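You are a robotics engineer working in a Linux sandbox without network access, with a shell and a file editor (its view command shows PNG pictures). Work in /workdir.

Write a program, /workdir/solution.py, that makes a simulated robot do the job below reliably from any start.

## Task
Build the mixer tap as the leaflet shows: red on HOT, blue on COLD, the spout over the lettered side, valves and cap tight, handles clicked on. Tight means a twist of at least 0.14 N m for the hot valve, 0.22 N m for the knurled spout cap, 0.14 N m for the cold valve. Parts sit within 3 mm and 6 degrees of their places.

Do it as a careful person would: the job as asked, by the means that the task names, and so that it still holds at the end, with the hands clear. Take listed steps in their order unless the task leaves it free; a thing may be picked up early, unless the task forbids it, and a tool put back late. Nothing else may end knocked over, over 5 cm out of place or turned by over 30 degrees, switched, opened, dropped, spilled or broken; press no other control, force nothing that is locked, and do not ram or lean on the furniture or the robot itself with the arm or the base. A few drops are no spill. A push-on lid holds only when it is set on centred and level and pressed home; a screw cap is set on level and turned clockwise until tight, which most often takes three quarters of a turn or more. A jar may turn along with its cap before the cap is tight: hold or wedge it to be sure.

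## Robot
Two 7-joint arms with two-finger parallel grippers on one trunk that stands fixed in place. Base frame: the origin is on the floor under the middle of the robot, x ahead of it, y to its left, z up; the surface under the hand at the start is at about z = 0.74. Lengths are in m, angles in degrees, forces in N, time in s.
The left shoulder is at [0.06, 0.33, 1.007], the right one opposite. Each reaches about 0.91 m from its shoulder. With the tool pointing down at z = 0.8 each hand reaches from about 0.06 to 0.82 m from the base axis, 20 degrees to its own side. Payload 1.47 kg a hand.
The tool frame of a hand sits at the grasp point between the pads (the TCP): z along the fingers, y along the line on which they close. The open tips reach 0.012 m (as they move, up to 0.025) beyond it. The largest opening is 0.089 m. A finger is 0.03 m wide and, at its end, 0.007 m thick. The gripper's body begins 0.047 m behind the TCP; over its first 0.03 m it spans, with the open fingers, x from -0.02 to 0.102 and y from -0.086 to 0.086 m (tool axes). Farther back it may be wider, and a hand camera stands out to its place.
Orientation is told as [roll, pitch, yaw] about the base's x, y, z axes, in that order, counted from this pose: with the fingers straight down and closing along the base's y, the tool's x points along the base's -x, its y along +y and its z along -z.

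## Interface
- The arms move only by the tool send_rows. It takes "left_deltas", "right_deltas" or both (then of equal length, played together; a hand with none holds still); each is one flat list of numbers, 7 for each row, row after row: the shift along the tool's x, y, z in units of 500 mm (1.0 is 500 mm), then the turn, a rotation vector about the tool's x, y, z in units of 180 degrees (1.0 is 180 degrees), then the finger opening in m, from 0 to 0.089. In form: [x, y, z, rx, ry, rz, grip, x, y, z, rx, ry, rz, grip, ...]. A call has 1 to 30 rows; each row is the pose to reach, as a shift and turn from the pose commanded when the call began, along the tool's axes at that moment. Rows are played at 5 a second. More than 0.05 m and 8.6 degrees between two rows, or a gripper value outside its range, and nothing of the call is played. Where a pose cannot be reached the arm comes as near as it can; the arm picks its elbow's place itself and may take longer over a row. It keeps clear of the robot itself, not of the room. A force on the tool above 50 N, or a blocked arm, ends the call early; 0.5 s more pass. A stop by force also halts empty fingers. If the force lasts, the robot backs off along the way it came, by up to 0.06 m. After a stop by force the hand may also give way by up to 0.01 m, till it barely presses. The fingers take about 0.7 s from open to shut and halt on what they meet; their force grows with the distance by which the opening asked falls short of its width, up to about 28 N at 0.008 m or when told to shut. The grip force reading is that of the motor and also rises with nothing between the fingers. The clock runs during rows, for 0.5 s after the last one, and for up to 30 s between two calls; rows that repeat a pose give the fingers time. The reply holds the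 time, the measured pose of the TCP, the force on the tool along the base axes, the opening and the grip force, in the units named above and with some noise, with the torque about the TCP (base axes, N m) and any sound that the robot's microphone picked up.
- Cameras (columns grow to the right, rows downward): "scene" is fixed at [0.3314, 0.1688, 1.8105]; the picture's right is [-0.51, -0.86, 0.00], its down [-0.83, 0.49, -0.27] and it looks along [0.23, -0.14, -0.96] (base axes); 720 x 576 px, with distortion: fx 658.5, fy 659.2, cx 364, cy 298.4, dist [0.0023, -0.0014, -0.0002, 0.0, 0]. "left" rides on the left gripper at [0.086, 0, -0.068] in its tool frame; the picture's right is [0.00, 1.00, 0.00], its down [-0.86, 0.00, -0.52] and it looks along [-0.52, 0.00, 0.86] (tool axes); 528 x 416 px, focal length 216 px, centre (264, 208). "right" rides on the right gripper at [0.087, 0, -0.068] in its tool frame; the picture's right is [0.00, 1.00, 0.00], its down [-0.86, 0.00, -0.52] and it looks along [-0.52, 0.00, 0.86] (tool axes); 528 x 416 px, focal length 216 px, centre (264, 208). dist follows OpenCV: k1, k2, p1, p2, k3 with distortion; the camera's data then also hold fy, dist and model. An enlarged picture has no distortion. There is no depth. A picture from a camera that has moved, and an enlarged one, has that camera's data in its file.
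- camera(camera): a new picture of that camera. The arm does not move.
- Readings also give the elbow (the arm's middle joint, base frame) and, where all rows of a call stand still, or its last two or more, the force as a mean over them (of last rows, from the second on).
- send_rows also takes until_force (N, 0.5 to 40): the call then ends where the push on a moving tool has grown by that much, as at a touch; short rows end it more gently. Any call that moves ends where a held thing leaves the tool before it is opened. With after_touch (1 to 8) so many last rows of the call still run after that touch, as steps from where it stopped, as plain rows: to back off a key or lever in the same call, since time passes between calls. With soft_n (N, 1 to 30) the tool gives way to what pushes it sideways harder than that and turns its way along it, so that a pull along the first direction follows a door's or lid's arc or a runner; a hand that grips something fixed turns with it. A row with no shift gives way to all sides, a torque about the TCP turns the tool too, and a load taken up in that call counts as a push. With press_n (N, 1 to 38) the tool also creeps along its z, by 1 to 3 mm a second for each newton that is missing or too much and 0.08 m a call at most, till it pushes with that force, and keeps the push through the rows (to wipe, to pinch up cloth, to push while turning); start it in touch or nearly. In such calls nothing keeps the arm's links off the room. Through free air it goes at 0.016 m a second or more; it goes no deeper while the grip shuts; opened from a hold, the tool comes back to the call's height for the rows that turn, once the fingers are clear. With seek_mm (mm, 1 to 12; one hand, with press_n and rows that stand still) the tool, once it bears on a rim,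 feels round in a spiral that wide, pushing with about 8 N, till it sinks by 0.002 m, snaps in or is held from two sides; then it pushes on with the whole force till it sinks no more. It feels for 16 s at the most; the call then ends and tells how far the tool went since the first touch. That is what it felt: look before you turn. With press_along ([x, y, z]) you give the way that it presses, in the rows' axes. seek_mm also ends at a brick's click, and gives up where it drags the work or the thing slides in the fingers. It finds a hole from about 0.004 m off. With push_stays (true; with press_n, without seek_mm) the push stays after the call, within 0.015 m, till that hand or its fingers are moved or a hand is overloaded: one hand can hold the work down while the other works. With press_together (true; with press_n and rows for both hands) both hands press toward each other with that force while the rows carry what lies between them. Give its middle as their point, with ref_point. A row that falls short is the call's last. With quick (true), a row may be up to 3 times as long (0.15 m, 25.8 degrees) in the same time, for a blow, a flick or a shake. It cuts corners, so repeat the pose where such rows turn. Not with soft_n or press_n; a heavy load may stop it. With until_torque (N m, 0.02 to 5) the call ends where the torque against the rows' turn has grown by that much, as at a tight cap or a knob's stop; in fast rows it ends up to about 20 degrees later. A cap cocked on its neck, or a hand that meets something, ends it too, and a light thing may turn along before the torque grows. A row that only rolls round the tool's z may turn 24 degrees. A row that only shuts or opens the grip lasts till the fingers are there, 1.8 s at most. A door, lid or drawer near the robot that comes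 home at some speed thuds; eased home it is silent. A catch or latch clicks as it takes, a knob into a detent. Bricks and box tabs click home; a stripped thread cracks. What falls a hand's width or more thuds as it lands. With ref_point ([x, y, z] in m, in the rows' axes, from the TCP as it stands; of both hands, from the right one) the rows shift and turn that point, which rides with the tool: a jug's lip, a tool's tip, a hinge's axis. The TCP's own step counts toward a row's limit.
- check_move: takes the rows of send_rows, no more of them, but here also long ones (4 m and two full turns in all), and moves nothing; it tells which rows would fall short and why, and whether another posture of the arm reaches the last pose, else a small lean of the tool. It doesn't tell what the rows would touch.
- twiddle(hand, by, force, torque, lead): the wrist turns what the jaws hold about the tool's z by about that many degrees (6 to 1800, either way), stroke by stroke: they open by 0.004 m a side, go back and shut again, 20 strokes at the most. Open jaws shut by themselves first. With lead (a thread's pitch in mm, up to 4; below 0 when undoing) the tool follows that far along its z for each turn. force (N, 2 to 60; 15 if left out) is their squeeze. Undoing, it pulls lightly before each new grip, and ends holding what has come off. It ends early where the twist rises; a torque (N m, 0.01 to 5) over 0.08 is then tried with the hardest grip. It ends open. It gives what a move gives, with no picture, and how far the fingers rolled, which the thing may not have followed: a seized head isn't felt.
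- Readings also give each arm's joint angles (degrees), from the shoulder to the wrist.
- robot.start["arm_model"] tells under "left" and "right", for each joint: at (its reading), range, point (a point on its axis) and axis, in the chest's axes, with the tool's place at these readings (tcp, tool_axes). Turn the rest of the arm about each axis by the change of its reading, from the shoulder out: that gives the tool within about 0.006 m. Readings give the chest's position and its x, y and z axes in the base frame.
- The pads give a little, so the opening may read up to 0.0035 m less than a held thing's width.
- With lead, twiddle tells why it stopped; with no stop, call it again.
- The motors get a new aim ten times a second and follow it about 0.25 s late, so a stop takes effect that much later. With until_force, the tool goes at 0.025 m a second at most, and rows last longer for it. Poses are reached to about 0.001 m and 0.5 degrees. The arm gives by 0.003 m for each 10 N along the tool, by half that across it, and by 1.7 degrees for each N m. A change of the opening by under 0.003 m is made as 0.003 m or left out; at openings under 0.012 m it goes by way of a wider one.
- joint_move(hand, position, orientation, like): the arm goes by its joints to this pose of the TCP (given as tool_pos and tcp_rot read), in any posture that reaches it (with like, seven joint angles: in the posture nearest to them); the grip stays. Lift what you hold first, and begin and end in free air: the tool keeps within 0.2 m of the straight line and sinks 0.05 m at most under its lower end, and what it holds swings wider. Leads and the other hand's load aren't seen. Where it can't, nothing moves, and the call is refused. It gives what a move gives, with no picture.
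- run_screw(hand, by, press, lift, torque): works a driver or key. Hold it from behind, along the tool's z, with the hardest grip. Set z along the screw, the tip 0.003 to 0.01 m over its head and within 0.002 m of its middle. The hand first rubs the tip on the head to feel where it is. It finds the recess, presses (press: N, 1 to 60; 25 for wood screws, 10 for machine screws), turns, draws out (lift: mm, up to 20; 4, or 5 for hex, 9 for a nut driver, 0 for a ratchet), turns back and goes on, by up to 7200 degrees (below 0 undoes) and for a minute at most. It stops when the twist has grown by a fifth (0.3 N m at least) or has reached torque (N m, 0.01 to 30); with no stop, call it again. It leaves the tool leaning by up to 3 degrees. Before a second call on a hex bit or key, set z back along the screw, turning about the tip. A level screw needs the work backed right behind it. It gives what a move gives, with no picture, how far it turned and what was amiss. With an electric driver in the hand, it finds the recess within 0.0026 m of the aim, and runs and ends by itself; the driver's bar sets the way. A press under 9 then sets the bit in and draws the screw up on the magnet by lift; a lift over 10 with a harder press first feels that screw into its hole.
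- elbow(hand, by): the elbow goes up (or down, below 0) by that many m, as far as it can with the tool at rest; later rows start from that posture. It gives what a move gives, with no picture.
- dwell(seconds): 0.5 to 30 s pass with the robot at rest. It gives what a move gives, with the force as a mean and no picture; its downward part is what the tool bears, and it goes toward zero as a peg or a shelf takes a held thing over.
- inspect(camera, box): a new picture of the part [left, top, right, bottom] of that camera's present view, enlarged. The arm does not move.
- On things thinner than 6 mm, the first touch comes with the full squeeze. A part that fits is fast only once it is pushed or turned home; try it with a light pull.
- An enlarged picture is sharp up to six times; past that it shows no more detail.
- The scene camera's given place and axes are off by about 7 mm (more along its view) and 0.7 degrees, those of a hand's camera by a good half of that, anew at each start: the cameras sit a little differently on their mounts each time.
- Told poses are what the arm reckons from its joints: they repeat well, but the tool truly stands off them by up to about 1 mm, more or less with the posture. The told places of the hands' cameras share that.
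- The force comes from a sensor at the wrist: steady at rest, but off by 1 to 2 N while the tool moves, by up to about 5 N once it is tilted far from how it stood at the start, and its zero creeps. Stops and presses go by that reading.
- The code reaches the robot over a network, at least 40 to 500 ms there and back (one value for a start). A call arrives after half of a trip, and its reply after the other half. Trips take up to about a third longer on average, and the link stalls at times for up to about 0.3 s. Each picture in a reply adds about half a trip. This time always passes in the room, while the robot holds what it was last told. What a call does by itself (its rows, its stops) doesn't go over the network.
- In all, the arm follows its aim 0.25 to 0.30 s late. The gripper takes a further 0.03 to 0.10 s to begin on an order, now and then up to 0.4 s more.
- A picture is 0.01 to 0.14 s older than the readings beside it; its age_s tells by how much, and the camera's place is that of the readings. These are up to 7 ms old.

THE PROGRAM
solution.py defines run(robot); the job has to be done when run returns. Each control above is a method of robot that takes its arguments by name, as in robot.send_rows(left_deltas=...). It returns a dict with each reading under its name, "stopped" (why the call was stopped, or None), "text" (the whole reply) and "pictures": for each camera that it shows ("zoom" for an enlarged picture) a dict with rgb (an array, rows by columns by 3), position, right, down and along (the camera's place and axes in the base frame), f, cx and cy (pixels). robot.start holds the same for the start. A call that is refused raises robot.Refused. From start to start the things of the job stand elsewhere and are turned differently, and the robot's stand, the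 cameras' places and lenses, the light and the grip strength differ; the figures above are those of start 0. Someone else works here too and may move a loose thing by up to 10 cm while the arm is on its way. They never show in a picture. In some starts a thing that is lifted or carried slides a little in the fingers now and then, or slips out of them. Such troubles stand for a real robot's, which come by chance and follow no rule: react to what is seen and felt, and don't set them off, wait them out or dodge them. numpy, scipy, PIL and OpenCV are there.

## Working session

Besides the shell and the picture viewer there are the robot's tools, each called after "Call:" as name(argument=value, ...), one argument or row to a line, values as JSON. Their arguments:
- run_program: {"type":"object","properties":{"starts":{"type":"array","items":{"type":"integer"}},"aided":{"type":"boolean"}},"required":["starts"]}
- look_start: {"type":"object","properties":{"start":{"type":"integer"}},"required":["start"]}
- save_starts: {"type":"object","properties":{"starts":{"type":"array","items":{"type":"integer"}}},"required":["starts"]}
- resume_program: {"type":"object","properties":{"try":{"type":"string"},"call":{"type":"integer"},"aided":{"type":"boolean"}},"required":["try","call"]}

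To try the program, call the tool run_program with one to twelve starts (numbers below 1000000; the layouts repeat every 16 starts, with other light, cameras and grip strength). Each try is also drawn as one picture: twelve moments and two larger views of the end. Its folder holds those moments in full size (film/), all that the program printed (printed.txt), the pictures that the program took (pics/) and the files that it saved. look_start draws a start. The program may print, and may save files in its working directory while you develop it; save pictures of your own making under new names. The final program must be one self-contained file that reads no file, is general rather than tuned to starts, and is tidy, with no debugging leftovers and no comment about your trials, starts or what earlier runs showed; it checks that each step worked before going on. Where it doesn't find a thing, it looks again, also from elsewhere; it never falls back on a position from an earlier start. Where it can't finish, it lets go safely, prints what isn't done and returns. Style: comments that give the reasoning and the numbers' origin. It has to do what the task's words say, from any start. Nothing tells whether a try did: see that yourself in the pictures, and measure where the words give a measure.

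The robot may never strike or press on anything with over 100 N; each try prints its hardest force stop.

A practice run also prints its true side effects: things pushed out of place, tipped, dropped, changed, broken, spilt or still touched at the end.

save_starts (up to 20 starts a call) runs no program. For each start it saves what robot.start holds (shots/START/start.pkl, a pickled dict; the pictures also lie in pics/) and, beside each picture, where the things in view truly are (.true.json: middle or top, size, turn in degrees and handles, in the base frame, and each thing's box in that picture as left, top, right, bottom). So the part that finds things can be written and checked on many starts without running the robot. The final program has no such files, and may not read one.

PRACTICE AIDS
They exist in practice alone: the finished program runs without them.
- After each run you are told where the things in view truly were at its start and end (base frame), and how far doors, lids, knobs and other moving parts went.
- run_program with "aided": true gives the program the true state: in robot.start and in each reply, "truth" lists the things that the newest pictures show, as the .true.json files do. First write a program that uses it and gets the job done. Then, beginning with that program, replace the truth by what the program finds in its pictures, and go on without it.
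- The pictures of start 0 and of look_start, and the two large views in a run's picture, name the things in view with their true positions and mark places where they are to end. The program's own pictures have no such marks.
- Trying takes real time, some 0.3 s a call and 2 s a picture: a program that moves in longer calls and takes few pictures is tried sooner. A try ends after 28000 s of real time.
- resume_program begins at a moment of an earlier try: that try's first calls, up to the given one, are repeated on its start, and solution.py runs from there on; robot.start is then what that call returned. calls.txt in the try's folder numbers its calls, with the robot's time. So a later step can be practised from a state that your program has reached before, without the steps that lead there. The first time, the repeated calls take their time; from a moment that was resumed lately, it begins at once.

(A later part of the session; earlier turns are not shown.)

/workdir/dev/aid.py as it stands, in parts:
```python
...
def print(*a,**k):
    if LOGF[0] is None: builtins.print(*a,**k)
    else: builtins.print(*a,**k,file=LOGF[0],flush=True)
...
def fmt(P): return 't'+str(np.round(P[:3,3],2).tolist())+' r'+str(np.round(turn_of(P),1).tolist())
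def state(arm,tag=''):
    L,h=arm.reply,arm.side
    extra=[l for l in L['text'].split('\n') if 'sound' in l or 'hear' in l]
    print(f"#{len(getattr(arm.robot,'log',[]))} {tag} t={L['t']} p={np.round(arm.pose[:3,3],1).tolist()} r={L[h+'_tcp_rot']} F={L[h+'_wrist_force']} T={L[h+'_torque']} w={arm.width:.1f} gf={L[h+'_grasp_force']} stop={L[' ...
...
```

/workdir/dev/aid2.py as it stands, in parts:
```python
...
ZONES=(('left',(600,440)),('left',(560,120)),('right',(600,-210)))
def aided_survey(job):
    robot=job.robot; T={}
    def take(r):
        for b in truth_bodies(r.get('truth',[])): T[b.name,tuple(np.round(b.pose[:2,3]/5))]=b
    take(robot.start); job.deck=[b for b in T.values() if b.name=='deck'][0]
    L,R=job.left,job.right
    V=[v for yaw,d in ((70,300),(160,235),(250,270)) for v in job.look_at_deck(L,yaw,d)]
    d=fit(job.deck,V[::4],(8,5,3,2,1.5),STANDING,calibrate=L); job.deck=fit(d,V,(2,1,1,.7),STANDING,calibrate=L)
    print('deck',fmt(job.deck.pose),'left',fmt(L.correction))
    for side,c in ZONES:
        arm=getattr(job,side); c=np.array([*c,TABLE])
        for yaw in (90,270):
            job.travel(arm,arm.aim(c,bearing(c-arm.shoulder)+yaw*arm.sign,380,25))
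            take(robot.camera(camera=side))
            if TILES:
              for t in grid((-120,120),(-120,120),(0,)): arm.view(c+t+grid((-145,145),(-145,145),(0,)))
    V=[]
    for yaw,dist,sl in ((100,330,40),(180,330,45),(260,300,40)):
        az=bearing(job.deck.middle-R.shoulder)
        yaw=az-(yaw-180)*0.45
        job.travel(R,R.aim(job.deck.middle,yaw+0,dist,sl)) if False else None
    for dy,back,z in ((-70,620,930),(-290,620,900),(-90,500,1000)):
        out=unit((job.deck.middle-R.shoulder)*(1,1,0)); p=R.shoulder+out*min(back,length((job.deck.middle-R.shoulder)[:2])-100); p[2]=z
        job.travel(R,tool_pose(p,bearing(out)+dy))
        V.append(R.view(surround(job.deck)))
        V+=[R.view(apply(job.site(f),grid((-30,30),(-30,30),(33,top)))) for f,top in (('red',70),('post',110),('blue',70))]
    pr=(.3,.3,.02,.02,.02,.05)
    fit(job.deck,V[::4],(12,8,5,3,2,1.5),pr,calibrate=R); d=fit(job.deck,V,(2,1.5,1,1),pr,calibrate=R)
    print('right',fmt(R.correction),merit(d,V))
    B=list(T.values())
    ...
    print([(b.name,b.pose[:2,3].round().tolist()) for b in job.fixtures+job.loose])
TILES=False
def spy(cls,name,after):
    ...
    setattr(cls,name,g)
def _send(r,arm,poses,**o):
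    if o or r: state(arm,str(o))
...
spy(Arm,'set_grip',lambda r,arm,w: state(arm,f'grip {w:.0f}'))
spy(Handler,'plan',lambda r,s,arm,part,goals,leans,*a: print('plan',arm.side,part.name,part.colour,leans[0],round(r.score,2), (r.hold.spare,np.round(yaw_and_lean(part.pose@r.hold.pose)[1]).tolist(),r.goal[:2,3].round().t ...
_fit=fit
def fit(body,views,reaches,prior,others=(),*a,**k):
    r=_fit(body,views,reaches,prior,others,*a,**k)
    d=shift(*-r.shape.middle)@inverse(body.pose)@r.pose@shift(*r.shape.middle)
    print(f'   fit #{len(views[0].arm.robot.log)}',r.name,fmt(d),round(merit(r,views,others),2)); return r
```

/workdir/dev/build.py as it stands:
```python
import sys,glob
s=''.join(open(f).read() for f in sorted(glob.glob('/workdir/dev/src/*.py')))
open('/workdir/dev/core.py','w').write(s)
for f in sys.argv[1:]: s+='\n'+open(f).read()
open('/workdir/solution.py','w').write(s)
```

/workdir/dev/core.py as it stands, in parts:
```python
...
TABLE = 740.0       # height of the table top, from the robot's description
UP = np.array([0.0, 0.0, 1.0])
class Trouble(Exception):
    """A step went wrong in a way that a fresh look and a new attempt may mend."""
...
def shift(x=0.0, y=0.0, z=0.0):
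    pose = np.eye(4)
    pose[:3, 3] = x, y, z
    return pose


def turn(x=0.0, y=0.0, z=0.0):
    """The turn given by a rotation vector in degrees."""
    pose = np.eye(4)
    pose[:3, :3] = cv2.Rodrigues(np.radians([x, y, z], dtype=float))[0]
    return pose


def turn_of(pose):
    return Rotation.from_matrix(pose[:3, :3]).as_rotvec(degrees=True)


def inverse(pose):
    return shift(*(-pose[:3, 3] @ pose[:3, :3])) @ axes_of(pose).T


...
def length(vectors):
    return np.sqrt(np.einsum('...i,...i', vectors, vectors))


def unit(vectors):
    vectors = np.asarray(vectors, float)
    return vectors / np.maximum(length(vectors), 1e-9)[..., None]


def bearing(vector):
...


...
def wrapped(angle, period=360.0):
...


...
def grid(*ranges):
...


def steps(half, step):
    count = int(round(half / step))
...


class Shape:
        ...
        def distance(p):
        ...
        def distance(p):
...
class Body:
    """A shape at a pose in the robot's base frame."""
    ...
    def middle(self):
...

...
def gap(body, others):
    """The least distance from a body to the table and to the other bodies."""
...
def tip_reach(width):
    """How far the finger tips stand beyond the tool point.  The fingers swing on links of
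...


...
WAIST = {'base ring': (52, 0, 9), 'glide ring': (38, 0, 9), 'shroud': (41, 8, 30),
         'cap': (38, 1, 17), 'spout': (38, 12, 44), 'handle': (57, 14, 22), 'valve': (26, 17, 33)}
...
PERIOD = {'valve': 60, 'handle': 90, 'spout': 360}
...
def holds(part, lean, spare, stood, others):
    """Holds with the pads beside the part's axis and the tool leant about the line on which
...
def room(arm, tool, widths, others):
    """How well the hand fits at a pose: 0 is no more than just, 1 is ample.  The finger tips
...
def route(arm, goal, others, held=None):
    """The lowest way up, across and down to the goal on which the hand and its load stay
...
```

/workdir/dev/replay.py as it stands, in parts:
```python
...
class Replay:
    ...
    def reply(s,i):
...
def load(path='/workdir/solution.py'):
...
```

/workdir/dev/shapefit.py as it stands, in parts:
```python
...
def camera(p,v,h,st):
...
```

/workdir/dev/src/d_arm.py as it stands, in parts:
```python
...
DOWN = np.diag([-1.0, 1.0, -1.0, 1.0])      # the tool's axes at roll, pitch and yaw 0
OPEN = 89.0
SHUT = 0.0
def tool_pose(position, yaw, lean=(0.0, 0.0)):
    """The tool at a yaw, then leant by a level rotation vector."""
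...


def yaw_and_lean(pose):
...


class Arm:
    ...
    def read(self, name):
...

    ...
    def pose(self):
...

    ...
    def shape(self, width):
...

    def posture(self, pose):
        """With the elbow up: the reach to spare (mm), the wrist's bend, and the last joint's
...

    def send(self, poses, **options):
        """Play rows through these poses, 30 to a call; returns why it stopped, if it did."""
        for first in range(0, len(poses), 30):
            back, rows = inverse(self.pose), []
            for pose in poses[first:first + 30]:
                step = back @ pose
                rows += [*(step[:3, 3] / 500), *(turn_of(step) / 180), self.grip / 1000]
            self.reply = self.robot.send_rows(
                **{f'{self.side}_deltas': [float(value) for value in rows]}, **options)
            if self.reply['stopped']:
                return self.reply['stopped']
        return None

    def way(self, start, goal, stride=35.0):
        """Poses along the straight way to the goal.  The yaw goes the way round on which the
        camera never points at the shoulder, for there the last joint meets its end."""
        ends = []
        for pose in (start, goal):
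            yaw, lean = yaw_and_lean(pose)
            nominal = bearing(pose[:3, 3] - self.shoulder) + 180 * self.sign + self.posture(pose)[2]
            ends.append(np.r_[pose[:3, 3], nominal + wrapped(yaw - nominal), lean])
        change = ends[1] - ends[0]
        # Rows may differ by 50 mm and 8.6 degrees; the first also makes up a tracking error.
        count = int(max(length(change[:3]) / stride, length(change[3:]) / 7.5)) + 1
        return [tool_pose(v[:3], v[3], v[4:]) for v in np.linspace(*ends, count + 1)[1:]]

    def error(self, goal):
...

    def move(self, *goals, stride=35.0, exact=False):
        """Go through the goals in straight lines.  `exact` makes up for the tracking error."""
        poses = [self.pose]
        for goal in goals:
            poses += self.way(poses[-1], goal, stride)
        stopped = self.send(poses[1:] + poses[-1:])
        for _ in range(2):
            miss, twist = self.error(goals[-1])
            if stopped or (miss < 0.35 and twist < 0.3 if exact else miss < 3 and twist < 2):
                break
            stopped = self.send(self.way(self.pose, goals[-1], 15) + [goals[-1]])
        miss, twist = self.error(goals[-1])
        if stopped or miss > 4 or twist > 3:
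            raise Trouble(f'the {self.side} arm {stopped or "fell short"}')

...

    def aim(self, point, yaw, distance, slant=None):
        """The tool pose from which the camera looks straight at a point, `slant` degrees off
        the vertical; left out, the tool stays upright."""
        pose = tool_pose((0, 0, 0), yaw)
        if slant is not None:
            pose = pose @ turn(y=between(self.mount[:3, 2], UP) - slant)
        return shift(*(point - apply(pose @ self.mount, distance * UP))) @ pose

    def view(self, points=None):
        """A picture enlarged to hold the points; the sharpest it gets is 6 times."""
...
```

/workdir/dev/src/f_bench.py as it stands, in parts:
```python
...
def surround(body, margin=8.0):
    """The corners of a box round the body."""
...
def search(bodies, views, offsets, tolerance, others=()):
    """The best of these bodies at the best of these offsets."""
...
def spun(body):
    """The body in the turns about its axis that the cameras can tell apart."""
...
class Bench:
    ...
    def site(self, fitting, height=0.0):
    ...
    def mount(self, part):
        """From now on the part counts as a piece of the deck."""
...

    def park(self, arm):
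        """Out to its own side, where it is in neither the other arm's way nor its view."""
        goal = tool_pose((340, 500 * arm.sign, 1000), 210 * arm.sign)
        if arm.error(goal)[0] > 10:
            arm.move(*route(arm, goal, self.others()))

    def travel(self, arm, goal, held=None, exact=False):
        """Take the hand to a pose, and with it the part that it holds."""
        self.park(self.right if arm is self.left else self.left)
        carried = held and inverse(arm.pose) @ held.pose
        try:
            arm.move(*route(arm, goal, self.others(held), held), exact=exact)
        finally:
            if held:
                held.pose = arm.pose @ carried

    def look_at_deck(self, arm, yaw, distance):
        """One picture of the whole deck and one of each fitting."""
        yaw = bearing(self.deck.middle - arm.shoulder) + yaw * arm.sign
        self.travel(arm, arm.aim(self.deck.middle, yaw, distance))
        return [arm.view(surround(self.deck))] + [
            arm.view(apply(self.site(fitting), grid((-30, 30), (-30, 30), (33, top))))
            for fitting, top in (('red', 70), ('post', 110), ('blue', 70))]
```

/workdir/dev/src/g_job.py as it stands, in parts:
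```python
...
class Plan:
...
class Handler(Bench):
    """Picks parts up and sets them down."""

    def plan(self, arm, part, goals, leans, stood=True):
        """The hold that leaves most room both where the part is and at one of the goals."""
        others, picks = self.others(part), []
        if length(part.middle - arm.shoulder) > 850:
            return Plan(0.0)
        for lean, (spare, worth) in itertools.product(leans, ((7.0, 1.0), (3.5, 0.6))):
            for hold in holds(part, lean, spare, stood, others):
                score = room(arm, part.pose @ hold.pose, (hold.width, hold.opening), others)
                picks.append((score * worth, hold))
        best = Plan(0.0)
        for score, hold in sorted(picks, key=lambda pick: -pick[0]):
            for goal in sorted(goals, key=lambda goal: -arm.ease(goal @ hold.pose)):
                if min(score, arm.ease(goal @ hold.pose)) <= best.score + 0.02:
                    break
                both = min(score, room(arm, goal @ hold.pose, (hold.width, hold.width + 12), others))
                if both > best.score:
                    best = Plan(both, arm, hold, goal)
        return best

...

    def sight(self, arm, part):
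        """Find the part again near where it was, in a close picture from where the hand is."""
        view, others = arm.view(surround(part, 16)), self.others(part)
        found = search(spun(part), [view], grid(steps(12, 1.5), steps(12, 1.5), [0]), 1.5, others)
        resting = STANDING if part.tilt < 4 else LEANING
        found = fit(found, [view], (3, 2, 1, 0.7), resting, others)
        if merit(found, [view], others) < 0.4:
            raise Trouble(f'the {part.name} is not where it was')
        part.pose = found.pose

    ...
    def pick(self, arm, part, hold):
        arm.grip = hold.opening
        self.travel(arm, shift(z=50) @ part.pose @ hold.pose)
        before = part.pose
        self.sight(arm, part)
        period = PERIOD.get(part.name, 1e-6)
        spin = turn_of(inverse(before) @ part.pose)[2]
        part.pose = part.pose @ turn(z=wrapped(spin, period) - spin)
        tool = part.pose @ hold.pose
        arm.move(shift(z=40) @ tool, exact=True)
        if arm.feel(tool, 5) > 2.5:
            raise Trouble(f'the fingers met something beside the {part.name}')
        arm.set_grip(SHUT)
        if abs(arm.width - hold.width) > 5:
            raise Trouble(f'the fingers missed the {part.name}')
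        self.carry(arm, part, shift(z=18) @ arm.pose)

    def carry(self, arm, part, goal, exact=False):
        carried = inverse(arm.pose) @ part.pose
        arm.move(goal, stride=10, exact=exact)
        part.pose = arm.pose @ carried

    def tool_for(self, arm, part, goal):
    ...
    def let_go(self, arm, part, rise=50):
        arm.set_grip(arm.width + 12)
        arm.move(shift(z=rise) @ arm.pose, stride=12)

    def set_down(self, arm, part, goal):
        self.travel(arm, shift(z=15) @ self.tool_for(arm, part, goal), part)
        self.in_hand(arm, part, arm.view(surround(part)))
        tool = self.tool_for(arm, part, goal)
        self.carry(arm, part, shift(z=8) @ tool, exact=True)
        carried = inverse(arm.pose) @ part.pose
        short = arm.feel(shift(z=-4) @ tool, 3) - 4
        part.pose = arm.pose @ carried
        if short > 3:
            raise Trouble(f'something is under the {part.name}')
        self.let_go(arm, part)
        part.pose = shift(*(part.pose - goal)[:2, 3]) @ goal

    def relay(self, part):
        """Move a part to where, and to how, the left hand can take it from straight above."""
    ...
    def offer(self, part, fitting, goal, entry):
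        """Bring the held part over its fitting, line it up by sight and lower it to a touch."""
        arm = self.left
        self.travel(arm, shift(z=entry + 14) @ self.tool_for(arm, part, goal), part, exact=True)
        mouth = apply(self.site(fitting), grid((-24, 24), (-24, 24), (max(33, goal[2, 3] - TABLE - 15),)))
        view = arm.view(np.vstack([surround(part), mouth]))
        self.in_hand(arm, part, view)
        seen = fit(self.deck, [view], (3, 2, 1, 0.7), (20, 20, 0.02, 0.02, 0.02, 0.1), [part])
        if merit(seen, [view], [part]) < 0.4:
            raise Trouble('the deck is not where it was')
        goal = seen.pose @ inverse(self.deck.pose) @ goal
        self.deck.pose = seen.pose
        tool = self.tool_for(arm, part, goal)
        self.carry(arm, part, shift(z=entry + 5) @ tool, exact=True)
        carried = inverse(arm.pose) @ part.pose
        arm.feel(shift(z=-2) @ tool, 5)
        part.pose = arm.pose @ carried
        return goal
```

```bash
cd /workdir
cat > dev/calls.py <<'EOF'
import sys,pickle,numpy as np
st,rec=pickle.load(open(sys.argv[1]+'/log.pkl','rb'))
a=int(sys.argv[2]); b=int(sys.argv[3]) if len(sys.argv)>3 else len(rec)
if a<0: a+=len(rec)
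for i,(n,k,r) in enumerate(rec):
    if not a<=i+1<=b: continue
    if 'left_tool_pos' not in r: print(i+1,n); continue
    h=k.get('hand') or ('right' if 'right_deltas' in k else 'left'); rows=len(k.get(h+'_deltas',[]))//7
    o={x:y for x,y in k.items() if 'deltas' not in x}
    print(i+1,r['t'],h[0],n if n!='send_rows' else rows,o or '',(np.array(r[h+'_tool_pos'])*1000).round(1).tolist(),r[h+'_tcp_rot'],'F',r[h+'_wrist_force'],'T',r[h+'_torque'][2],'w',round(r[h+'_gripper_width']*1000,1),'q',np.round(r[h+'_joint angles']).astype(int).tolist(),(r['stopped'] or '')[:90])
EOF
python3 dev/calls.py runs/009_start0 -14; python3 - <<'EOF'
import pickle
st,rec=pickle.load(open('/workdir/runs/009_start0/log.pkl','rb'))
print(rec[-1][2]['text']); print(st['arm_model']['right']['range'])
EOF
python3 dev/calls.py runs/009_start0 49 72 | cut -c1-120
```

```text
395 776.7 l 2  [509.8, 102.9, 815.6] [0.0, 0.0, 99.6] F [-0.6, -0.3, 0.0] T 0.0 w 52.5 q [67, 25, -42, 119, 24, 44, -70] 
396 778.7 l 6  [509.9, 103.3, 862.8] [0.0, 0.1, 99.6] F [-0.7, -0.5, 0.0] T 0.01 w 52.5 q [69, 19, -45, 118, 17, 50, -66] 
397 inspect
398 785.7 l 21  [340.0, 499.7, 999.9] [-0.2, 0.1, -149.9] F [-0.5, -0.4, 0.0] T 0.01 w 52.5 q [25, -43, -43, 137, -29, 79, 27] 
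399 791.9 r 26  [557.0, -297.6, 823.9] [-0.2, 0.1, -82.2] F [0.0, -0.3, 0.5] T -0.02 w 54.8 q [115, -62, -96, 116, -66, 74, -52] 
400 inspect
401 793.6 r 2  [557.4, -297.7, 814.1] [0.2, -0.3, -81.7] F [0.0, -0.2, 0.6] T -0.01 w 54.8 q [116, -62, -97, 116, -68, 72, -52] 
402 794.8 r 2  [556.9, -298.7, 814.3] [0.1, 0.4, -82.2] F [0.2, -0.3, 0.6] T -0.01 w 54.8 q [115, -63, -97, 116, -67, 72, -52] 
403 796.0 r 2  [557.6, -297.9, 814.3] [-0.2, 0.0, -82.3] F [0.0, -0.4, 0.6] T -0.01 w 54.8 q [116, -62, -97, 116, -67, 73, -52] 
404 799.2 r 12 {'until_force': 5} [556.7, -297.9, 774.8] [0.1, -0.3, -81.7] F [0.0, -0.3, 0.6] T -0.01 w 54.8 q [117, -65, -102, 116, -72, 69, -51] 
405 800.8 r 2  [556.8, -297.9, 774.9] [0.1, -0.3, -81.7] F [0.0, -0.7, 1.0] T -0.02 w 40.7 q [117, -65, -102, 116, -72, 69, -51] 
406 802.2 r 3  [556.8, -298.0, 792.4] [0.1, -0.3, -81.8] F [0.1, -0.2, -0.7] T -0.01 w 40.7 q [116, -63, -100, 116, -70, 70, -51] 
407 806.2 r 20  [397.9, 123.1, 823.3] [0.5, -0.1, -12.1] F [-0.1, -0.4, -0.6] T -0.01 w 40.7 q [175, -80, -89, 99, -80, 89, -74] 
408 807.2 r 7  [398.5, 122.8, 824.0] [0.5, -0.1, -12.1] F [-0.2, -0.2, -0.5] T -0.01 w 40.7 q [175, -80, -89, 99, -80, 89, -74] 
409 808.2 r 8  [398.9, 123.7, 823.6] [0.5, -0.1, -12.1] F [-0.3, -0.3, -0.6] T -0.01 w 40.7 q [175, -80, -89, 99, -80, 89, -74] 
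t: 808.2
left_tool_pos: [0.3401, 0.4993, 1.0001]
left_tcp_rot: [-0.2, 0.1, -149.9]
left_wrist_force: [-0.6, -0.3, -0.1]
left_torque: [0.05, -0.09, 0.01]
left_gripper_width: 0.0525
left_grasp_force: 0.0
left_joint angles: [24.8, -43.3, -43.2, 137.2, -28.8, 78.8, 26.6]
left_elbow: [-0.082, 0.4349, 1.2471]
right_tool_pos: [0.3989, 0.1237, 0.8236]
right_tcp_rot: [0.5, -0.1, -12.1]
right_wrist_force: [-0.3, -0.3, -0.6]
right_torque: [0.05, -0.05, -0.01]
right_gripper_width: 0.0407
right_grasp_force: 27.8
right_joint angles: [175.3, -79.8, -89.1, 98.7, -80.0, 88.9, -73.8]
right_elbow: [0.3519, -0.3012, 1.0601]
right hand out of reach, approached as far as the arm can: row 1 (row 1: joint 1 at its end (1 is at the shoulder); short by 0.013 m and 2.0 degrees)
right joints allow a turn about the tool's z of: [250.0, -100.0]
chest position: [-0.0002, 0.0001, 1.0071]
chest axes: [[1.0, 0.0, 0.0], [0.0, 1.0, 0.0], [0.0, 0.0, 1.0]]
[[-175.0, 175.0], [-116.0, 118.0], [-175.0, 175.0], [-3.0, 181.0], [-175.0, 175.0], [-95.0, 178.0], [-175.0, 175.0]]
49 inspect
50 104.6 r 24  [339.7, -500.2, 999.4] [-0.1, -0.2, 150.0] F [-0.4, 0.0, -0.2] T 0.0 w 88.8 q [15, -38, -37, 138, -22, 76
51 109.0 l 16  [534.4, 325.0, 818.2] [-0.2, 0.0, -96.1] F [-0.1, -0.1, -0.1] T 0.0 w 65.9 q [53, 23, -54, 125, 27, 44, 6
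52 inspect
53 110.7 l 2  [535.0, 325.6, 808.0] [0.1, -0.2, -96.1] F [-0.1, 0.1, -0.1] T 0.0 w 65.9 q [51, 24, -52, 126, 29, 42, 64]
54 111.8 l 2  [535.1, 325.5, 809.2] [0.2, -0.2, -96.1] F [0.1, 0.0, -0.1] T 0.0 w 65.9 q [51, 24, -52, 126, 29, 43, 64] 
55 113.0 l 2  [535.3, 325.1, 807.8] [-0.1, 0.4, -95.6] F [-0.2, -0.1, 0.2] T -0.01 w 65.9 q [52, 24, -52, 126, 28, 43, 6
56 116.0 l 11 {'until_force': 5} [535.0, 325.5, 768.1] [-0.2, 0.1, -96.2] F [-0.1, -0.2, 0.0] T -0.01 w 65.9 q [47, 30, 
57 118.0 l 2  [534.9, 325.2, 768.3] [-0.1, 0.1, -96.2] F [0.4, -0.1, 0.3] T -0.02 w 52.1 q [47, 29, -46, 126, 34, 38, 60
58 119.3 l 3  [535.1, 325.7, 786.2] [-0.2, 0.1, -96.2] F [-0.4, -0.2, -1.1] T -0.01 w 52.1 q [48, 27, -48, 126, 32, 40, 
59 126.2 l 30  [512.3, 131.4, 837.0] [-0.2, 0.1, 54.5] F [0.2, 0.0, -1.1] T -0.01 w 52.1 q [40, 15, -16, 122, 6, 44, -10
60 128.2 l 6  [509.9, 104.2, 836.6] [-0.2, 0.2, 24.1] F [-0.4, 0.0, -1.0] T -0.01 w 52.1 q [40, 17, -14, 119, 6, 45, -13
61 129.3 l 2  [509.8, 104.2, 836.2] [-0.2, 0.2, 24.6] F [0.0, 0.1, -1.0] T -0.01 w 52.1 q [40, 17, -14, 119, 6, 45, -133
62 inspect
63 131.1 l 2  [508.8, 103.3, 827.0] [0.2, 0.5, 24.1] F [-0.5, 0.1, -1.0] T -0.01 w 52.1 q [39, 18, -13, 119, 6, 44, -134
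64 132.3 l 2  [508.6, 103.5, 827.8] [-0.2, 0.2, 24.6] F [-0.1, -0.1, -1.1] T -0.01 w 52.1 q [39, 18, -13, 120, 6, 43, -1
65 133.5 l 2  [509.4, 103.9, 827.3] [0.3, 0.5, 24.6] F [-0.2, 0.1, -0.9] T -0.01 w 52.1 q [39, 18, -13, 119, 6, 44, -133
66 136.1 l 9 {'until_force': 5} [509.2, 103.1, 797.3] [-0.1, 0.2, 24.1] F [-0.1, -0.1, 1.1] T -0.01 w 52.1 q [38, 21, -1
67 138.4 l 8 {'press_n': 7} [509.7, 103.0, 797.2] [-0.1, 0.2, 24.2] F [-2.7, 1.2, 7.8] T 0.06 w 52.1 q [38, 21, -12, 120
68 140.3 l 2  [509.5, 103.1, 797.2] [-0.1, 0.2, 24.1] F [0.3, -0.2, 0.0] T -0.01 w 64.5 q [38, 21, -12, 120, 7, 39, -134
69 142.2 l 6  [509.3, 103.0, 843.3] [-0.2, 0.2, 24.1] F [0.1, 0.0, -0.3] T -0.01 w 64.5 q [38, 16, -12, 119, 5, 46, -133
70 143.4 l 2  [509.8, 103.9, 847.3] [-0.2, 0.2, 24.1] F [0.0, -0.3, 0.0] T -0.01 w 64.5 q [38, 16, -12, 119, 5, 46, -133
71 inspect
72 147.2 l 10  [533.8, -129.2, 817.2] [0.3, 0.0, 23.1] F [0.2, -0.1, 0.1] T -0.01 w 64.5 q [48, 47, -6, 73, 5, 60, -115]
```

```bash
cd /workdir && python3 - <<'EOF'
p='dev/src/d_arm.py'
s=open(p).read()
a=s.index('    def send('); b=s.index('    def way(')
s=s[:a]+'''    def send(self, poses, grips=None, **options):
        """Play rows through these poses, 30 to a call; returns why it stopped, if it did.
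        Rows are reckoned from the measured pose, which makes up for the arm's lag."""
        grips = grips or [self.grip] * len(poses)
        for first in range(0, len(poses), 30):
            back, rows = inverse(self.pose), []
            for pose, self.grip in zip(poses[first:first + 30], grips[first:]):
                step = back @ pose
                rows += [*(step[:3, 3] / 500), *(turn_of(step) / 180), self.grip / 1000]
            self.reply = self.robot.send_rows(
                **{f'{self.side}_deltas': [float(value) for value in rows]}, **options)
            if self.reply['stopped']:
                return self.reply['stopped']
        return None

'''+s[b:]
a=s.index('    def move('); b=s.index('    def aim(')
s=s[:a]+'''    def through(self, goals, stride):
        poses = [self.pose]
        for goal in goals:
            if length((goal - poses[-1])[:3]).max() > 0.002:
                poses += self.way(poses[-1], goal, stride)
        return poses[1:] + poses[-1:]

    def move(self, *goals, stride=40.0):
        """Go through the goals in straight lines."""
        for ahead in (goals, goals[-1:]):
            stopped = self.send(self.through(ahead, stride))
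            miss, twist = self.error(goals[-1])
            if stopped or miss > 40 or twist > 10:
                break
            if miss < 6 and twist < 3:
                return
        raise Trouble(f'the {self.side} arm {stopped or "fell short"}')

    def feel(self, *goals, force=5.0):
        """Go slowly through the goals till something pushes back; returns the mm still to go."""
        self.send(self.through(goals, 4.5), until_force=force)
        return self.error(goals[-1])[0]

    def set_grip(self, width):
        self.grip = float(np.clip(width, SHUT, OPEN))
        self.send([self.pose] * 2)

    @property
    def twisted(self):
        """Rows let the elbow wander.  With it up, the third joint is near 0; far from there
        the first three joints soon meet their ends."""
        return abs(self.read('joint angles')[2]) > 70

    def untwist(self, goal):
        """Go by the joints to an upright pose in free air, with the elbow up."""
        azimuth = bearing(goal[:3, 3] - self.shoulder)
        like = [-self.sign * azimuth, 10, 0, 100, 0, 80, self.sign * self.posture(goal)[2]]
        angles = Rotation.from_matrix((goal @ DOWN)[:3, :3]).as_euler('xyz', degrees=True)
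        self.reply = self.robot.joint_move(hand=self.side, position=(goal[:3, 3] / 1000).tolist(),
                                           orientation=angles.tolist(), like=[float(a) for a in like])

'''+s[b:]
open(p,'w').write(s)

p='dev/src/f_bench.py'
s=open(p).read()
a=s.index('    def park('); b=s.index('    def look_at_deck(')
s=s[:a]+'''    def park(self, arm):
        """High over its own side of the table, out of the other arm's way."""
        place = np.array([510.0, 520 * arm.sign, 1000])
        goal = tool_pose(place, bearing(place - arm.shoulder) + 180)
        if arm.error(goal)[0] > 10:
            self.rise(arm)
            arm.untwist(goal)

    def rise(self, arm):
        """Up and back into the free air, where a move by the joints may swing wide."""
        out = (arm.pose[:3, 3] - arm.shoulder) * (1, 1, 0)
        place = arm.shoulder * (1, 1, 0) + unit(out) * np.clip(length(out), 430, 520)
        place[2] = max(arm.pose[2, 3], 970)
        arm.move(*route(arm, tool_pose(place, yaw_and_lean(arm.pose)[0]), self.others()))

    def travel(self, arm, goal, held=None):
        """Take the hand to a pose, and with it the part that it holds."""
        self.park(self.right if arm is self.left else self.left)
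        if arm.twisted and not held:
            self.rise(arm)
            arm.untwist(tool_pose(arm.pose[:3, 3], bearing(arm.pose[:3, 3] - arm.shoulder) + 180))
        carried = held and inverse(arm.pose) @ held.pose
        try:
            arm.move(*route(arm, goal, self.others(held), held))
        finally:
            if held:
                held.pose = arm.pose @ carried

'''+s[b:]
open(p,'w').write(s)

p='dev/src/g_job.py'
s=open(p).read()
a=s.index('    def plan('); b=s.index('    def sight(')
s=s[:a]+'''    def plan(self, arm, part, goals, leans, stood=True, allowed=lambda tool: True):
        """The hold that leaves most room both where the part is and at one of the goals.
        Among equals, the one with the least turning of the wrist."""
        others, picks = self.others(part), []
        if length(part.middle - arm.shoulder) > 850 or arm.sign * part.middle[1] < -230:
            return Plan(0.0)

        def turning(a, b):
            return 1 - abs(arm.posture(a)[2] - arm.posture(b)[2]) / 1500

        for lean, (spare, worth) in itertools.product(leans, ((7.0, 1.0), (3.5, 0.6))):
            for hold in holds(part, lean, spare, stood, others):
                tool = part.pose @ hold.pose
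                score = room(arm, tool, (hold.width, hold.opening), others) * worth
                picks.append((score * turning(arm.pose, tool), hold))
        best = Plan(0.0)
        for score, hold in sorted(picks, key=lambda pick: -pick[0]):
            if score <= best.score + 0.02:
                break
            ends = [(turning(part.pose @ hold.pose, goal @ hold.pose), arm.ease(goal @ hold.pose), goal)
                    for goal in goals if allowed(goal @ hold.pose)]
            for worth, ease, goal in sorted(ends, key=lambda end: -end[0] * end[1]):
                if min(score, ease * worth) <= best.score + 0.02:
                    break
                there = room(arm, goal @ hold.pose, (hold.width, hold.width + 12), others) * worth
                if min(score, there) > best.score:
                    best = Plan(min(score, there), arm, hold, goal)
        return best

    def free_spots(self, part):
        """Places on the bare table in front of the robot that suit the left hand."""
        spots = grid(np.arange(370, 500, 40), np.arange(-100, 260, 50), [TABLE + 8])
        space = np.min([other.distance(spots, cap=110.0) for other in self.others(part)], axis=0)
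        ease = np.array([self.left.ease(tool_pose(spot + 20 * UP, 180)) for spot in spots])
        worth = np.minimum(space / 110, ease)
        return [shift(*spots[k, :2], TABLE) for k in np.argsort(-worth)[:6] if worth[k] > 0.7 * worth.max()]

'''+s[b:]
s=s.replace('''        arm.move(shift(z=40) @ tool, exact=True)
        if arm.feel(tool, 5) > 2.5:''','''        if arm.feel(shift(z=40) @ tool, tool) > 2.5:''')
s=s.replace('''    def carry(self, arm, part, goal, exact=False):
        carried = inverse(arm.pose) @ part.pose
        arm.move(goal, stride=10, exact=exact)''','''    def carry(self, arm, part, goal):
        carried = inverse(arm.pose) @ part.pose
        arm.move(goal, stride=10)''')
s=s.replace('''        self.carry(arm, part, shift(z=8) @ tool, exact=True)
        carried = inverse(arm.pose) @ part.pose
        short = arm.feel(shift(z=-4) @ tool, 3) - 4''','''        carried = inverse(arm.pose) @ part.pose
        short = arm.feel(shift(z=8) @ tool, shift(z=-4) @ tool, force=3) - 4''')
s=s.replace("self.tool_for(arm, part, goal), part, exact=True)","self.tool_for(arm, part, goal), part)")
s=s.replace('''        self.carry(arm, part, shift(z=entry + 5) @ tool, exact=True)
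        carried = inverse(arm.pose) @ part.pose
        arm.feel(shift(z=-2) @ tool, 5)''','''        carried = inverse(arm.pose) @ part.pose
        arm.feel(shift(z=entry + 6) @ tool, shift(z=-2) @ tool)''')
s=s.replace('''        arm.set_grip(arm.width + 12)
        arm.move(shift(z=rise) @ arm.pose, stride=12)''','''        arm.set_grip(arm.width + 12)
        arm.move(shift(z=rise) @ arm.pose, stride=15)''')
s+='''
    def sweep(self, part, fitting, height):
        """The widest range of tool yaws, lowest and highest, in which the hand can turn on a
        fitting with its tips at a height."""
        arm, width = self.left, WAIST[part.name][0]
        place = self.site(fitting, height + tip_reach(width))[:3, 3]
        yaws = bearing(place - arm.shoulder) + 180 + steps(135, 15)
        hands = (Body(arm.shape(width + 10), shift(z=8) @ tool_pose(place, yaw)) for yaw in yaws)
        free = [gap(hand, self.others(part)) > 6 for hand in hands]
        runs = [[yaw for yaw, _ in run] for clear, run in
                itertools.groupby(zip(yaws, free), key=lambda pair: pair[1]) if clear]
        widest = max(runs, key=len, default=[])
        if len(widest) < 6:
            raise Trouble(f'no room to turn the {part.name}')
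        return widest[0], widest[-1]

    def screw(self, part, fitting, height, tight):
        """Turn the held part clockwise, stroke by stroke, till it takes more than `tight` N m."""
        arm, width = self.left, WAIST[part.name][0]
        low, high = self.sweep(part, fitting, height)
        place = self.site(fitting, height + tip_reach(width))[:3, 3]
        period, zeros, turned = PERIOD.get(part.name, 15), [], 0.0

        def yaw():
            return (low + high) / 2 + wrapped(yaw_and_lean(arm.pose)[0] - (low + high) / 2)

        def wind(by, pace, **options):
            # The tool follows the thread's lead of 1.5 mm a turn.
            angles = np.linspace(0, by, int(abs(by) / pace) + 2)[1:]
            return arm.send([arm.pose @ turn(z=a) @ shift(z=a / 240) for a in angles], **options)

        def regrip():
            back = (high - yaw() + 3) // period * period
            arm.set_grip(width + 10)
            zeros.append(arm.read('torque')[2])
            start = tool_pose(place, yaw())
            turns = [start @ turn(z=-a) for a in np.linspace(0, back, int(back / 22) + 2)]
            arm.send(turns + turns[-1:] * 2)
            zeros.append(arm.read('torque')[2])
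            arm.set_grip(SHUT)

        while turned < 1800:
            before = yaw()
            press = {'press_n': 4} if turned < 180 else {}
            stopped = before > low + 10 and wind(before - low, 12, until_torque=0.6 * tight, **press)
            turned += before - yaw()
            print('turned', turned)
            if stopped:
                break
            regrip()
        else:
            raise Trouble(f'the {part.name} does not take the thread')
        if yaw() < low + 45 or not zeros:
            regrip()
        wind(40, 1.5, until_torque=1.15 * tight)
        twists = []
        for _ in range(STEPS):
            wind(2, 2)
            twists.append(arm.read('torque')[2] - np.mean(zeros))
            print('twist', round(yaw(), 1), round(twists[-1], 3), arm.width)
            if twists[-1] > UPTO:
                break
'''
open(p,'w').write(s)
p='dev/aid2.py'
s=open(p).read()
s=s.replace("TILES=False","TILES=True").replace("def _send(r,arm,poses,**o):","def _send(r,arm,poses,grips=None,**o):").replace("lambda r,s,arm,part,goals,leans,*a:","lambda r,s,arm,part,goals,leans,*a,**k:")
a=s.index("    for yaw,dist,sl in"); b=s.index("    for dy,back,z in")
s=s[:a]+s[b:]
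s=s.replace("T[b.name,tuple(np.round(b.pose[:2,3]/5))]=b","T[b.name,tuple(np.round(b.pose[:2,3]/5))]=b").replace("def aided_survey(job):\n    robot=job.robot; T={}","def aided_survey(job):\n    robot=job.robot; T={}; job.park(job.right)")
open(p,'w').write(s)
p='dev/aid.py'
s=open(p).read()
s=s.replace("if 'sound' in l or 'hear' in l]","if not l.startswith(('t:','left_','right_','chest','left joints','right joints','stopped'))]")
open(p,'w').write(s)
EOF
cat > dev/x2.py <<'EOF'
STEPS=14; UPTO=.8
def go(robot):
    job=Handler(robot); L=job.left; aided_survey(job)
    def install(name,colour,fitting,home,entry,yaws,tips=None):
        part=max([b for b in job.loose if b.name==name and b.colour==colour],key=lambda b:b.middle[1])
        goals=[job.site(fitting,home)@turn(z=a) for a in yaws]
        ok=lambda tool:True
        if tips:
            lo,hi=job.sweep(part,fitting,tips); print('sweep',lo,hi); ok=lambda tool:abs(wrapped(yaw_and_lean(tool)[0]-hi+35))<30
        for _ in range(4):
            p=job.plan(L,part,goals,(0,),allowed=ok) if part.tilt<4 else job.plan(L,part,goals,(-11,11),allowed=ok) if part.tilt<30 else Plan(0)
            if p.score>.1: break
            job.relay(part)
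        job.pick(L,part,p.hold); goal=job.offer(part,fitting,p.goal,entry)
        c=inverse(L.pose)@part.pose; print(name,'touch at',fmt(inverse(goal)@part.pose))
        for F in (7,14,22,30):
            if (inverse(goal)@part.pose)[2,3]<1 or (name=='handle' and F>7): break
            L.send([L.pose]*8,press_n=F); part.pose=L.pose@c; print(name,'pressed to',F,fmt(inverse(goal)@part.pose))
        return part,goal
    def check(part,goal):
        job.let_go(L,part); v=L.view(surround(part,12)); o=job.others(part)
        f=fit(search(spun(part),[v],grid([0],[0],steps(8,1)),1,o),[v],(2,1.5,1,.7),(1,1,3,1,1,20),o)
        print('==>',part.name,fmt(inverse(goal)@f.pose),'z',f.pose[2,3]-TABLE); part.pose=f.pose
    R=range(0,360,15)
    for k in ('red','blue'):
        p,g=install('base ring',None,k,33,25,R); check(p,g); job.mount(p)
    for k in ('red','blue'):
        p,g=install('valve',k,k,46.5,11.5,R,60.5); job.screw(p,k,60.5,.14); p.pose=shift(z=-4)@g; check(p,g); job.mount(p)
    for k in ('red','blue'):
        p,g=install('shroud',None,k,45,54,R); check(p,g); job.mount(p)
    for k in ('red','blue'):
        p,g=install('handle',k,k,81,18,(0,90,180,270)); check(p,g)
        yaw=yaw_and_lean(L.pose)[0]; L.grip=0; top=p.pose[2,3]+28+24.3
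        L.move(tool_pose((*g[:2,3],top+25),yaw)); L.set_grip(0); L.feel(tool_pose((*g[:2,3],top-12),yaw),force=4)
        for F in (8,14,20,26,32,38):
            L.send([L.pose]*6,press_n=F); print('top at',F,L.pose[2,3]-24.3-TABLE); 
            if 'click' in L.reply['text']: print(L.reply['text'][-300:],L.reply.keys()); break
        L.move(shift(z=20)@L.pose,stride=5); L.set_grip(60); check(p,g); job.mount(p)
    p,g=install('glide ring',None,'post',41,67,R); check(p,g); job.mount(p)
    p,g=install('spout',None,'post',50,58,(-90,)); check(p,g); job.mount(p)
    p,g=install('cap',None,'post',98,10,R,97.5); job.screw(p,'post',97.5,.22); check(p,g); job.mount(p)
    job.park(L); robot.camera(camera='scene')
EOF
python3 dev/build.py dev/aid.py dev/aid2.py dev/x2.py; python3 -c "import solution"; grep -n "exact" dev/src/*.py
```

```text
(no output)
```

Call:
run_program(
  starts=[0,17,18,19],
  aided=true,
)

```text
start 0: the program ran to its end; ended at 579 s after 305 calls; force stops 0; side effects: none; picture: runs/010_start0/film.png
truly, at the start (base frame, m): marble tap deck middle [0.596, 0.082, 0.794], turned -5.0 degrees; chrome base ring middle [0.534, 0.325, 0.75], turned -96.0 degrees; chrome shroud middle [0.551, 0.494, 0.762], turned -96.0 degrees; chrome base ring middle [0.534, -0.129, 0.75], turned -82.0 degrees; chrome shroud middle [0.557, -0.298, 0.762], turned -82.0 degrees; white glide ring middle [0.638, 0.405, 0.748], turned -96.0 degrees; swan neck spout middle [0.673, -0.257, 0.779], turned 8.0 degrees; hot valve middle [0.498, 0.479, 0.757], turned -96.0 degrees; hot cross handle middle [0.629, 0.316, 0.758], turned -96.0 degrees; cold valve middle [0.511, -0.2, 0.757], turned 156.0 degrees; cold cross handle middle [0.629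, -0.117, 0.758], turned -82.0 degrees; knurled spout cap middle [0.646, 0.49, 0.755], turned -96.0 degrees; second tap tray middle [0.621, -0.209, 0.753], turned -82.0 degrees
truly, at the end (base frame, m): marble tap deck middle [0.596, 0.082, 0.794], turned -5.0 degrees; chrome base ring middle [0.509, 0.103, 0.779], turned -125.0 degrees; chrome shroud middle [0.509, 0.103, 0.803], turned -140.0 degrees; chrome base ring middle [0.685, 0.088, 0.779], turned -65.0 degrees; chrome shroud middle [0.685, 0.087, 0.805], turned -20.0 degrees; white glide ring middle [0.638, 0.406, 0.748], turned -96.0 degrees; swan neck spout middle [0.673, -0.257, 0.779], turned 8.0 degrees; hot cross handle middle [0.509, 0.103, 0.838], turned -95.0 degrees; cold valve middle [0.685, 0.088, 0.813], turned 59.0 degrees; cold cross handle middle [0.685, 0.088, 0.841], turned -5.0 degrees; knurled spout cap middle [0.646, 0.49, 0.755], turned -96.0 degrees; mixer tap leaflet middle [0.931, 0.109, 0.873], turned -89.0 degrees; second tap tray middle [0.621, -0.209, 0.753], turned -82.0 degrees; first tap tray middle [0.618, 0.408, 0.747], turned -96.0 degrees
ion.py", line 1296, in go
    L.move(shift(z=20)@L.pose,stride=5); L.set_grip(60); check(p,g); job.mount(p)
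    ~~~~~~^^^^^^^^^^^^^^^^^^^^^^^^^^^^^
  File "solution.py", line 689, in move
    raise Trouble(f'the {self.side} arm {stopped or "fell short"}')
<run_path>.Trouble: the left arm fell short

start 17: the program ran to its end; ended at 5 s after 2 calls; force stops 0; side effects: none; picture: runs/010_start17/film.png
truly, at the start (base frame, m): marble tap deck middle [0.634, 0.201, 0.794], turned -83.0 degrees; chrome base ring middle [0.58, 0.422, 0.75], turned -90.0 degrees; chrome shroud middle [0.488, 0.598, 0.758], turned 157.0 degrees; chrome base ring middle [0.58, -0.022, 0.75], turned -90.0 degrees; chrome shroud middle [0.58, -0.192, 0.762], turned -90.0 degrees; white glide ring middle [0.675, 0.512, 0.748], turned -90.0 degrees; swan neck spout middle [0.7, -0.167, 0.779], turned 0.0 degrees; hot valve middle [0.581, 0.556, 0.757], turned 124.0 degrees; hot cross handle middle [0.675, 0.422, 0.758], turned -90.0 degrees; cold valve middle [0.384, -0.054, 0.753], turned -31.0 degrees; cold cross handle middle [0.675, -0.022, 0.758], turned -90.0 degrees; knurled spout cap middle [0.675, 0.597, 0.755], turned -90.0 degrees; second tap tray middle [0.655, -0.112, 0.753], turned -90.0 degrees; first tap tray middle [0.655, 0.512, 0.747], turned -90.0 degrees
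truly, at the end (base frame, m): marble tap deck middle [0.634, 0.201, 0.794], turned -83.0 degrees; chrome base ring middle [0.58, 0.422, 0.75], turned -90.0 degrees; chrome shroud middle [0.488, 0.598, 0.758], turned 157.0 degrees; chrome base ring middle [0.58, -0.022, 0.75], turned -90.0 degrees; chrome shroud middle [0.58, -0.192, 0.762], turned -90.0 degrees; white glide ring middle [0.675, 0.512, 0.748], turned -90.0 degrees; swan neck spout middle [0.7, -0.167, 0.779], turned 0.0 degrees; hot valve middle [0.581, 0.556, 0.757], turned 124.0 degrees; hot cross handle middle [0.675, 0.422, 0.758], turned -90.0 degrees; cold valve middle [0.384, -0.054, 0.753], turned -31.0 degrees; cold cross handle middle [0.675, -0.022, 0.758], turned -90.0 degrees; knurled spout cap middle [0.675, 0.597, 0.755], turned -90.0 degrees; first tap tray middle [0.655, 0.512, 0.747], turned -90.0 degrees
File "solution.py", line 927, in travel
    arm.move(*route(arm, goal, self.others(held), held))
              ~~~~~^^^^^^^^^^^^^^^^^^^^^^^^^^^^^^^^^^^^
  File "solution.py", line 844, in route
    raise Trouble(f'no free way for the {arm.side} arm')
<run_path>.Trouble: no free way for the left arm

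start 18: the program ran to its end; ended at 143 s after 99 calls; force stops 0; side effects: none; picture: runs/010_start18/film.png
truly, at the start (base frame, m): marble tap deck middle [0.615, 0.229, 0.794], turned -15.0 degrees; chrome base ring middle [0.577, 0.415, 0.75], turned -85.0 degrees; chrome shroud middle [0.544, 0.573, 0.762], turned -95.0 degrees; chrome base ring middle [0.568, -0.014, 0.75], turned -96.0 degrees; chrome shroud middle [0.551, -0.183, 0.762], turned -96.0 degrees; white glide ring middle [0.664, 0.513, 0.748], turned -85.0 degrees; swan neck spout middle [0.673, -0.17, 0.779], turned -6.0 degrees; hot valve middle [0.542, 0.497, 0.757], turned 22.0 degrees; hot cross handle middle [0.672, 0.423, 0.758], turned -85.0 degrees; cold valve middle [0.539, -0.079, 0.758], turned -62.0 degrees; cold cross handle middle [0.662, -0.023, 0.758], turned -96.0 degrees; knurled spout cap middle [0.657, 0.598, 0.755], turned -85.0 degrees; second tap tray middle [0.634, -0.111, 0.753], turned -96.0 degrees
truly, at the end (base frame, m): marble tap deck middle [0.615, 0.229, 0.794], turned -15.0 degrees; chrome base ring middle [0.534, 0.266, 0.779], turned -90.0 degrees; chrome base ring middle [0.704, 0.22, 0.779], turned -74.0 degrees; chrome shroud middle [0.551, -0.183, 0.762], turned -96.0 degrees; white glide ring middle [0.664, 0.513, 0.748], turned -85.0 degrees; swan neck spout middle [0.673, -0.17, 0.779], turned -6.0 degrees; cold valve middle [0.539, -0.079, 0.758], turned -62.0 degrees; cold cross handle middle [0.662, -0.023, 0.758], turned -96.0 degrees; knurled spout cap middle [0.657, 0.598, 0.755], turned -85.0 degrees; mixer tap leaflet middle [0.922, 0.192, 0.873], turned -90.0 degrees; first tap tray middle [0.644,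 0.511, 0.747], turned -85.0 degrees; second tap tray middle [0.634, -0.111, 0.753], turned -96.0 degrees
)@g; check(p,g); job.mount(p)
        ~~~~~~~^^^^^^^^^^^^^^^^^^^^^^^^^^^^^^
  File "solution.py", line 1271, in install
    job.relay(part)
    ~~~~~~~~~^^^^^^
  File "solution.py", line 1076, in relay
    raise Trouble(f'no way to grip the {part.name}')
<run_path>.Trouble: no way to grip the valve

start 19: the program ran to its end; ended at 215 s after 133 calls; force stops 0; side effects: none; picture: runs/010_start19/film.png
truly, at the start (base frame, m): marble tap deck middle [0.633, 0.215, 0.794], turned 177.0 degrees; chrome base ring middle [0.53, 0.372, 0.75], turned -90.0 degrees; chrome shroud middle [0.507, 0.575, 0.762], turned -72.0 degrees; chrome base ring middle [0.511, -0.071, 0.75], turned -92.0 degrees; chrome shroud middle [0.506, -0.241, 0.762], turned -92.0 degrees; white glide ring middle [0.625, 0.462, 0.748], turned -90.0 degrees; swan neck spout middle [0.627, -0.22, 0.779], turned -2.0 degrees; hot valve middle [0.411, 0.419, 0.753], turned -33.0 degrees; hot cross handle middle [0.625, 0.372, 0.758], turned -90.0 degrees; cold valve middle [0.434, -0.12, 0.756], turned 74.0 degrees; cold cross handle middle [0.606, -0.074, 0.758], turned -92.0 degrees; knurled spout cap middle [0.625, 0.547, 0.755], turned -90.0 degrees; second tap tray middle [0.583, -0.164, 0.753], turned -92.0 degrees
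truly, at the end (base frame, m): marble tap deck middle [0.633, 0.215, 0.794], turned 177.0 degrees; chrome base ring middle [0.721, 0.196, 0.779], turned -108.0 degrees; chrome shroud middle [0.507, 0.575, 0.762], turned -72.0 degrees; chrome base ring middle [0.545, 0.205, 0.779], turned -62.0 degrees; chrome shroud middle [0.506, -0.241, 0.762], turned -92.0 degrees; swan neck spout middle [0.627, -0.22, 0.779], turned -2.0 degrees; hot valve middle [0.647, 0.014, 0.753], turned -175.0 degrees; hot cross handle middle [0.625, 0.372, 0.758], turned -90.0 degrees; cold valve middle [0.434, -0.12, 0.756], turned 74.0 degrees; cold cross handle middle [0.606, -0.074, 0.758], turned -92.0 degrees; knurled spout cap middle [0.625, 0.547, 0.755], turned -90.0 degrees; mixer tap leaflet middle [0.878, 0.179, 0.873], turned -89.0 degrees; first tap tray middle [0.605, 0.462, 0.747], turned -90.0 degrees; second tap tray middle [0.583, -0.164, 0.753], turned -92.0 degrees
line 1172, in call
    r=getattr(s.r,name)(**k)
           ~~~~~~~~~~~~^^
Refused: row 1 steps farther than a row can; nothing moved
```

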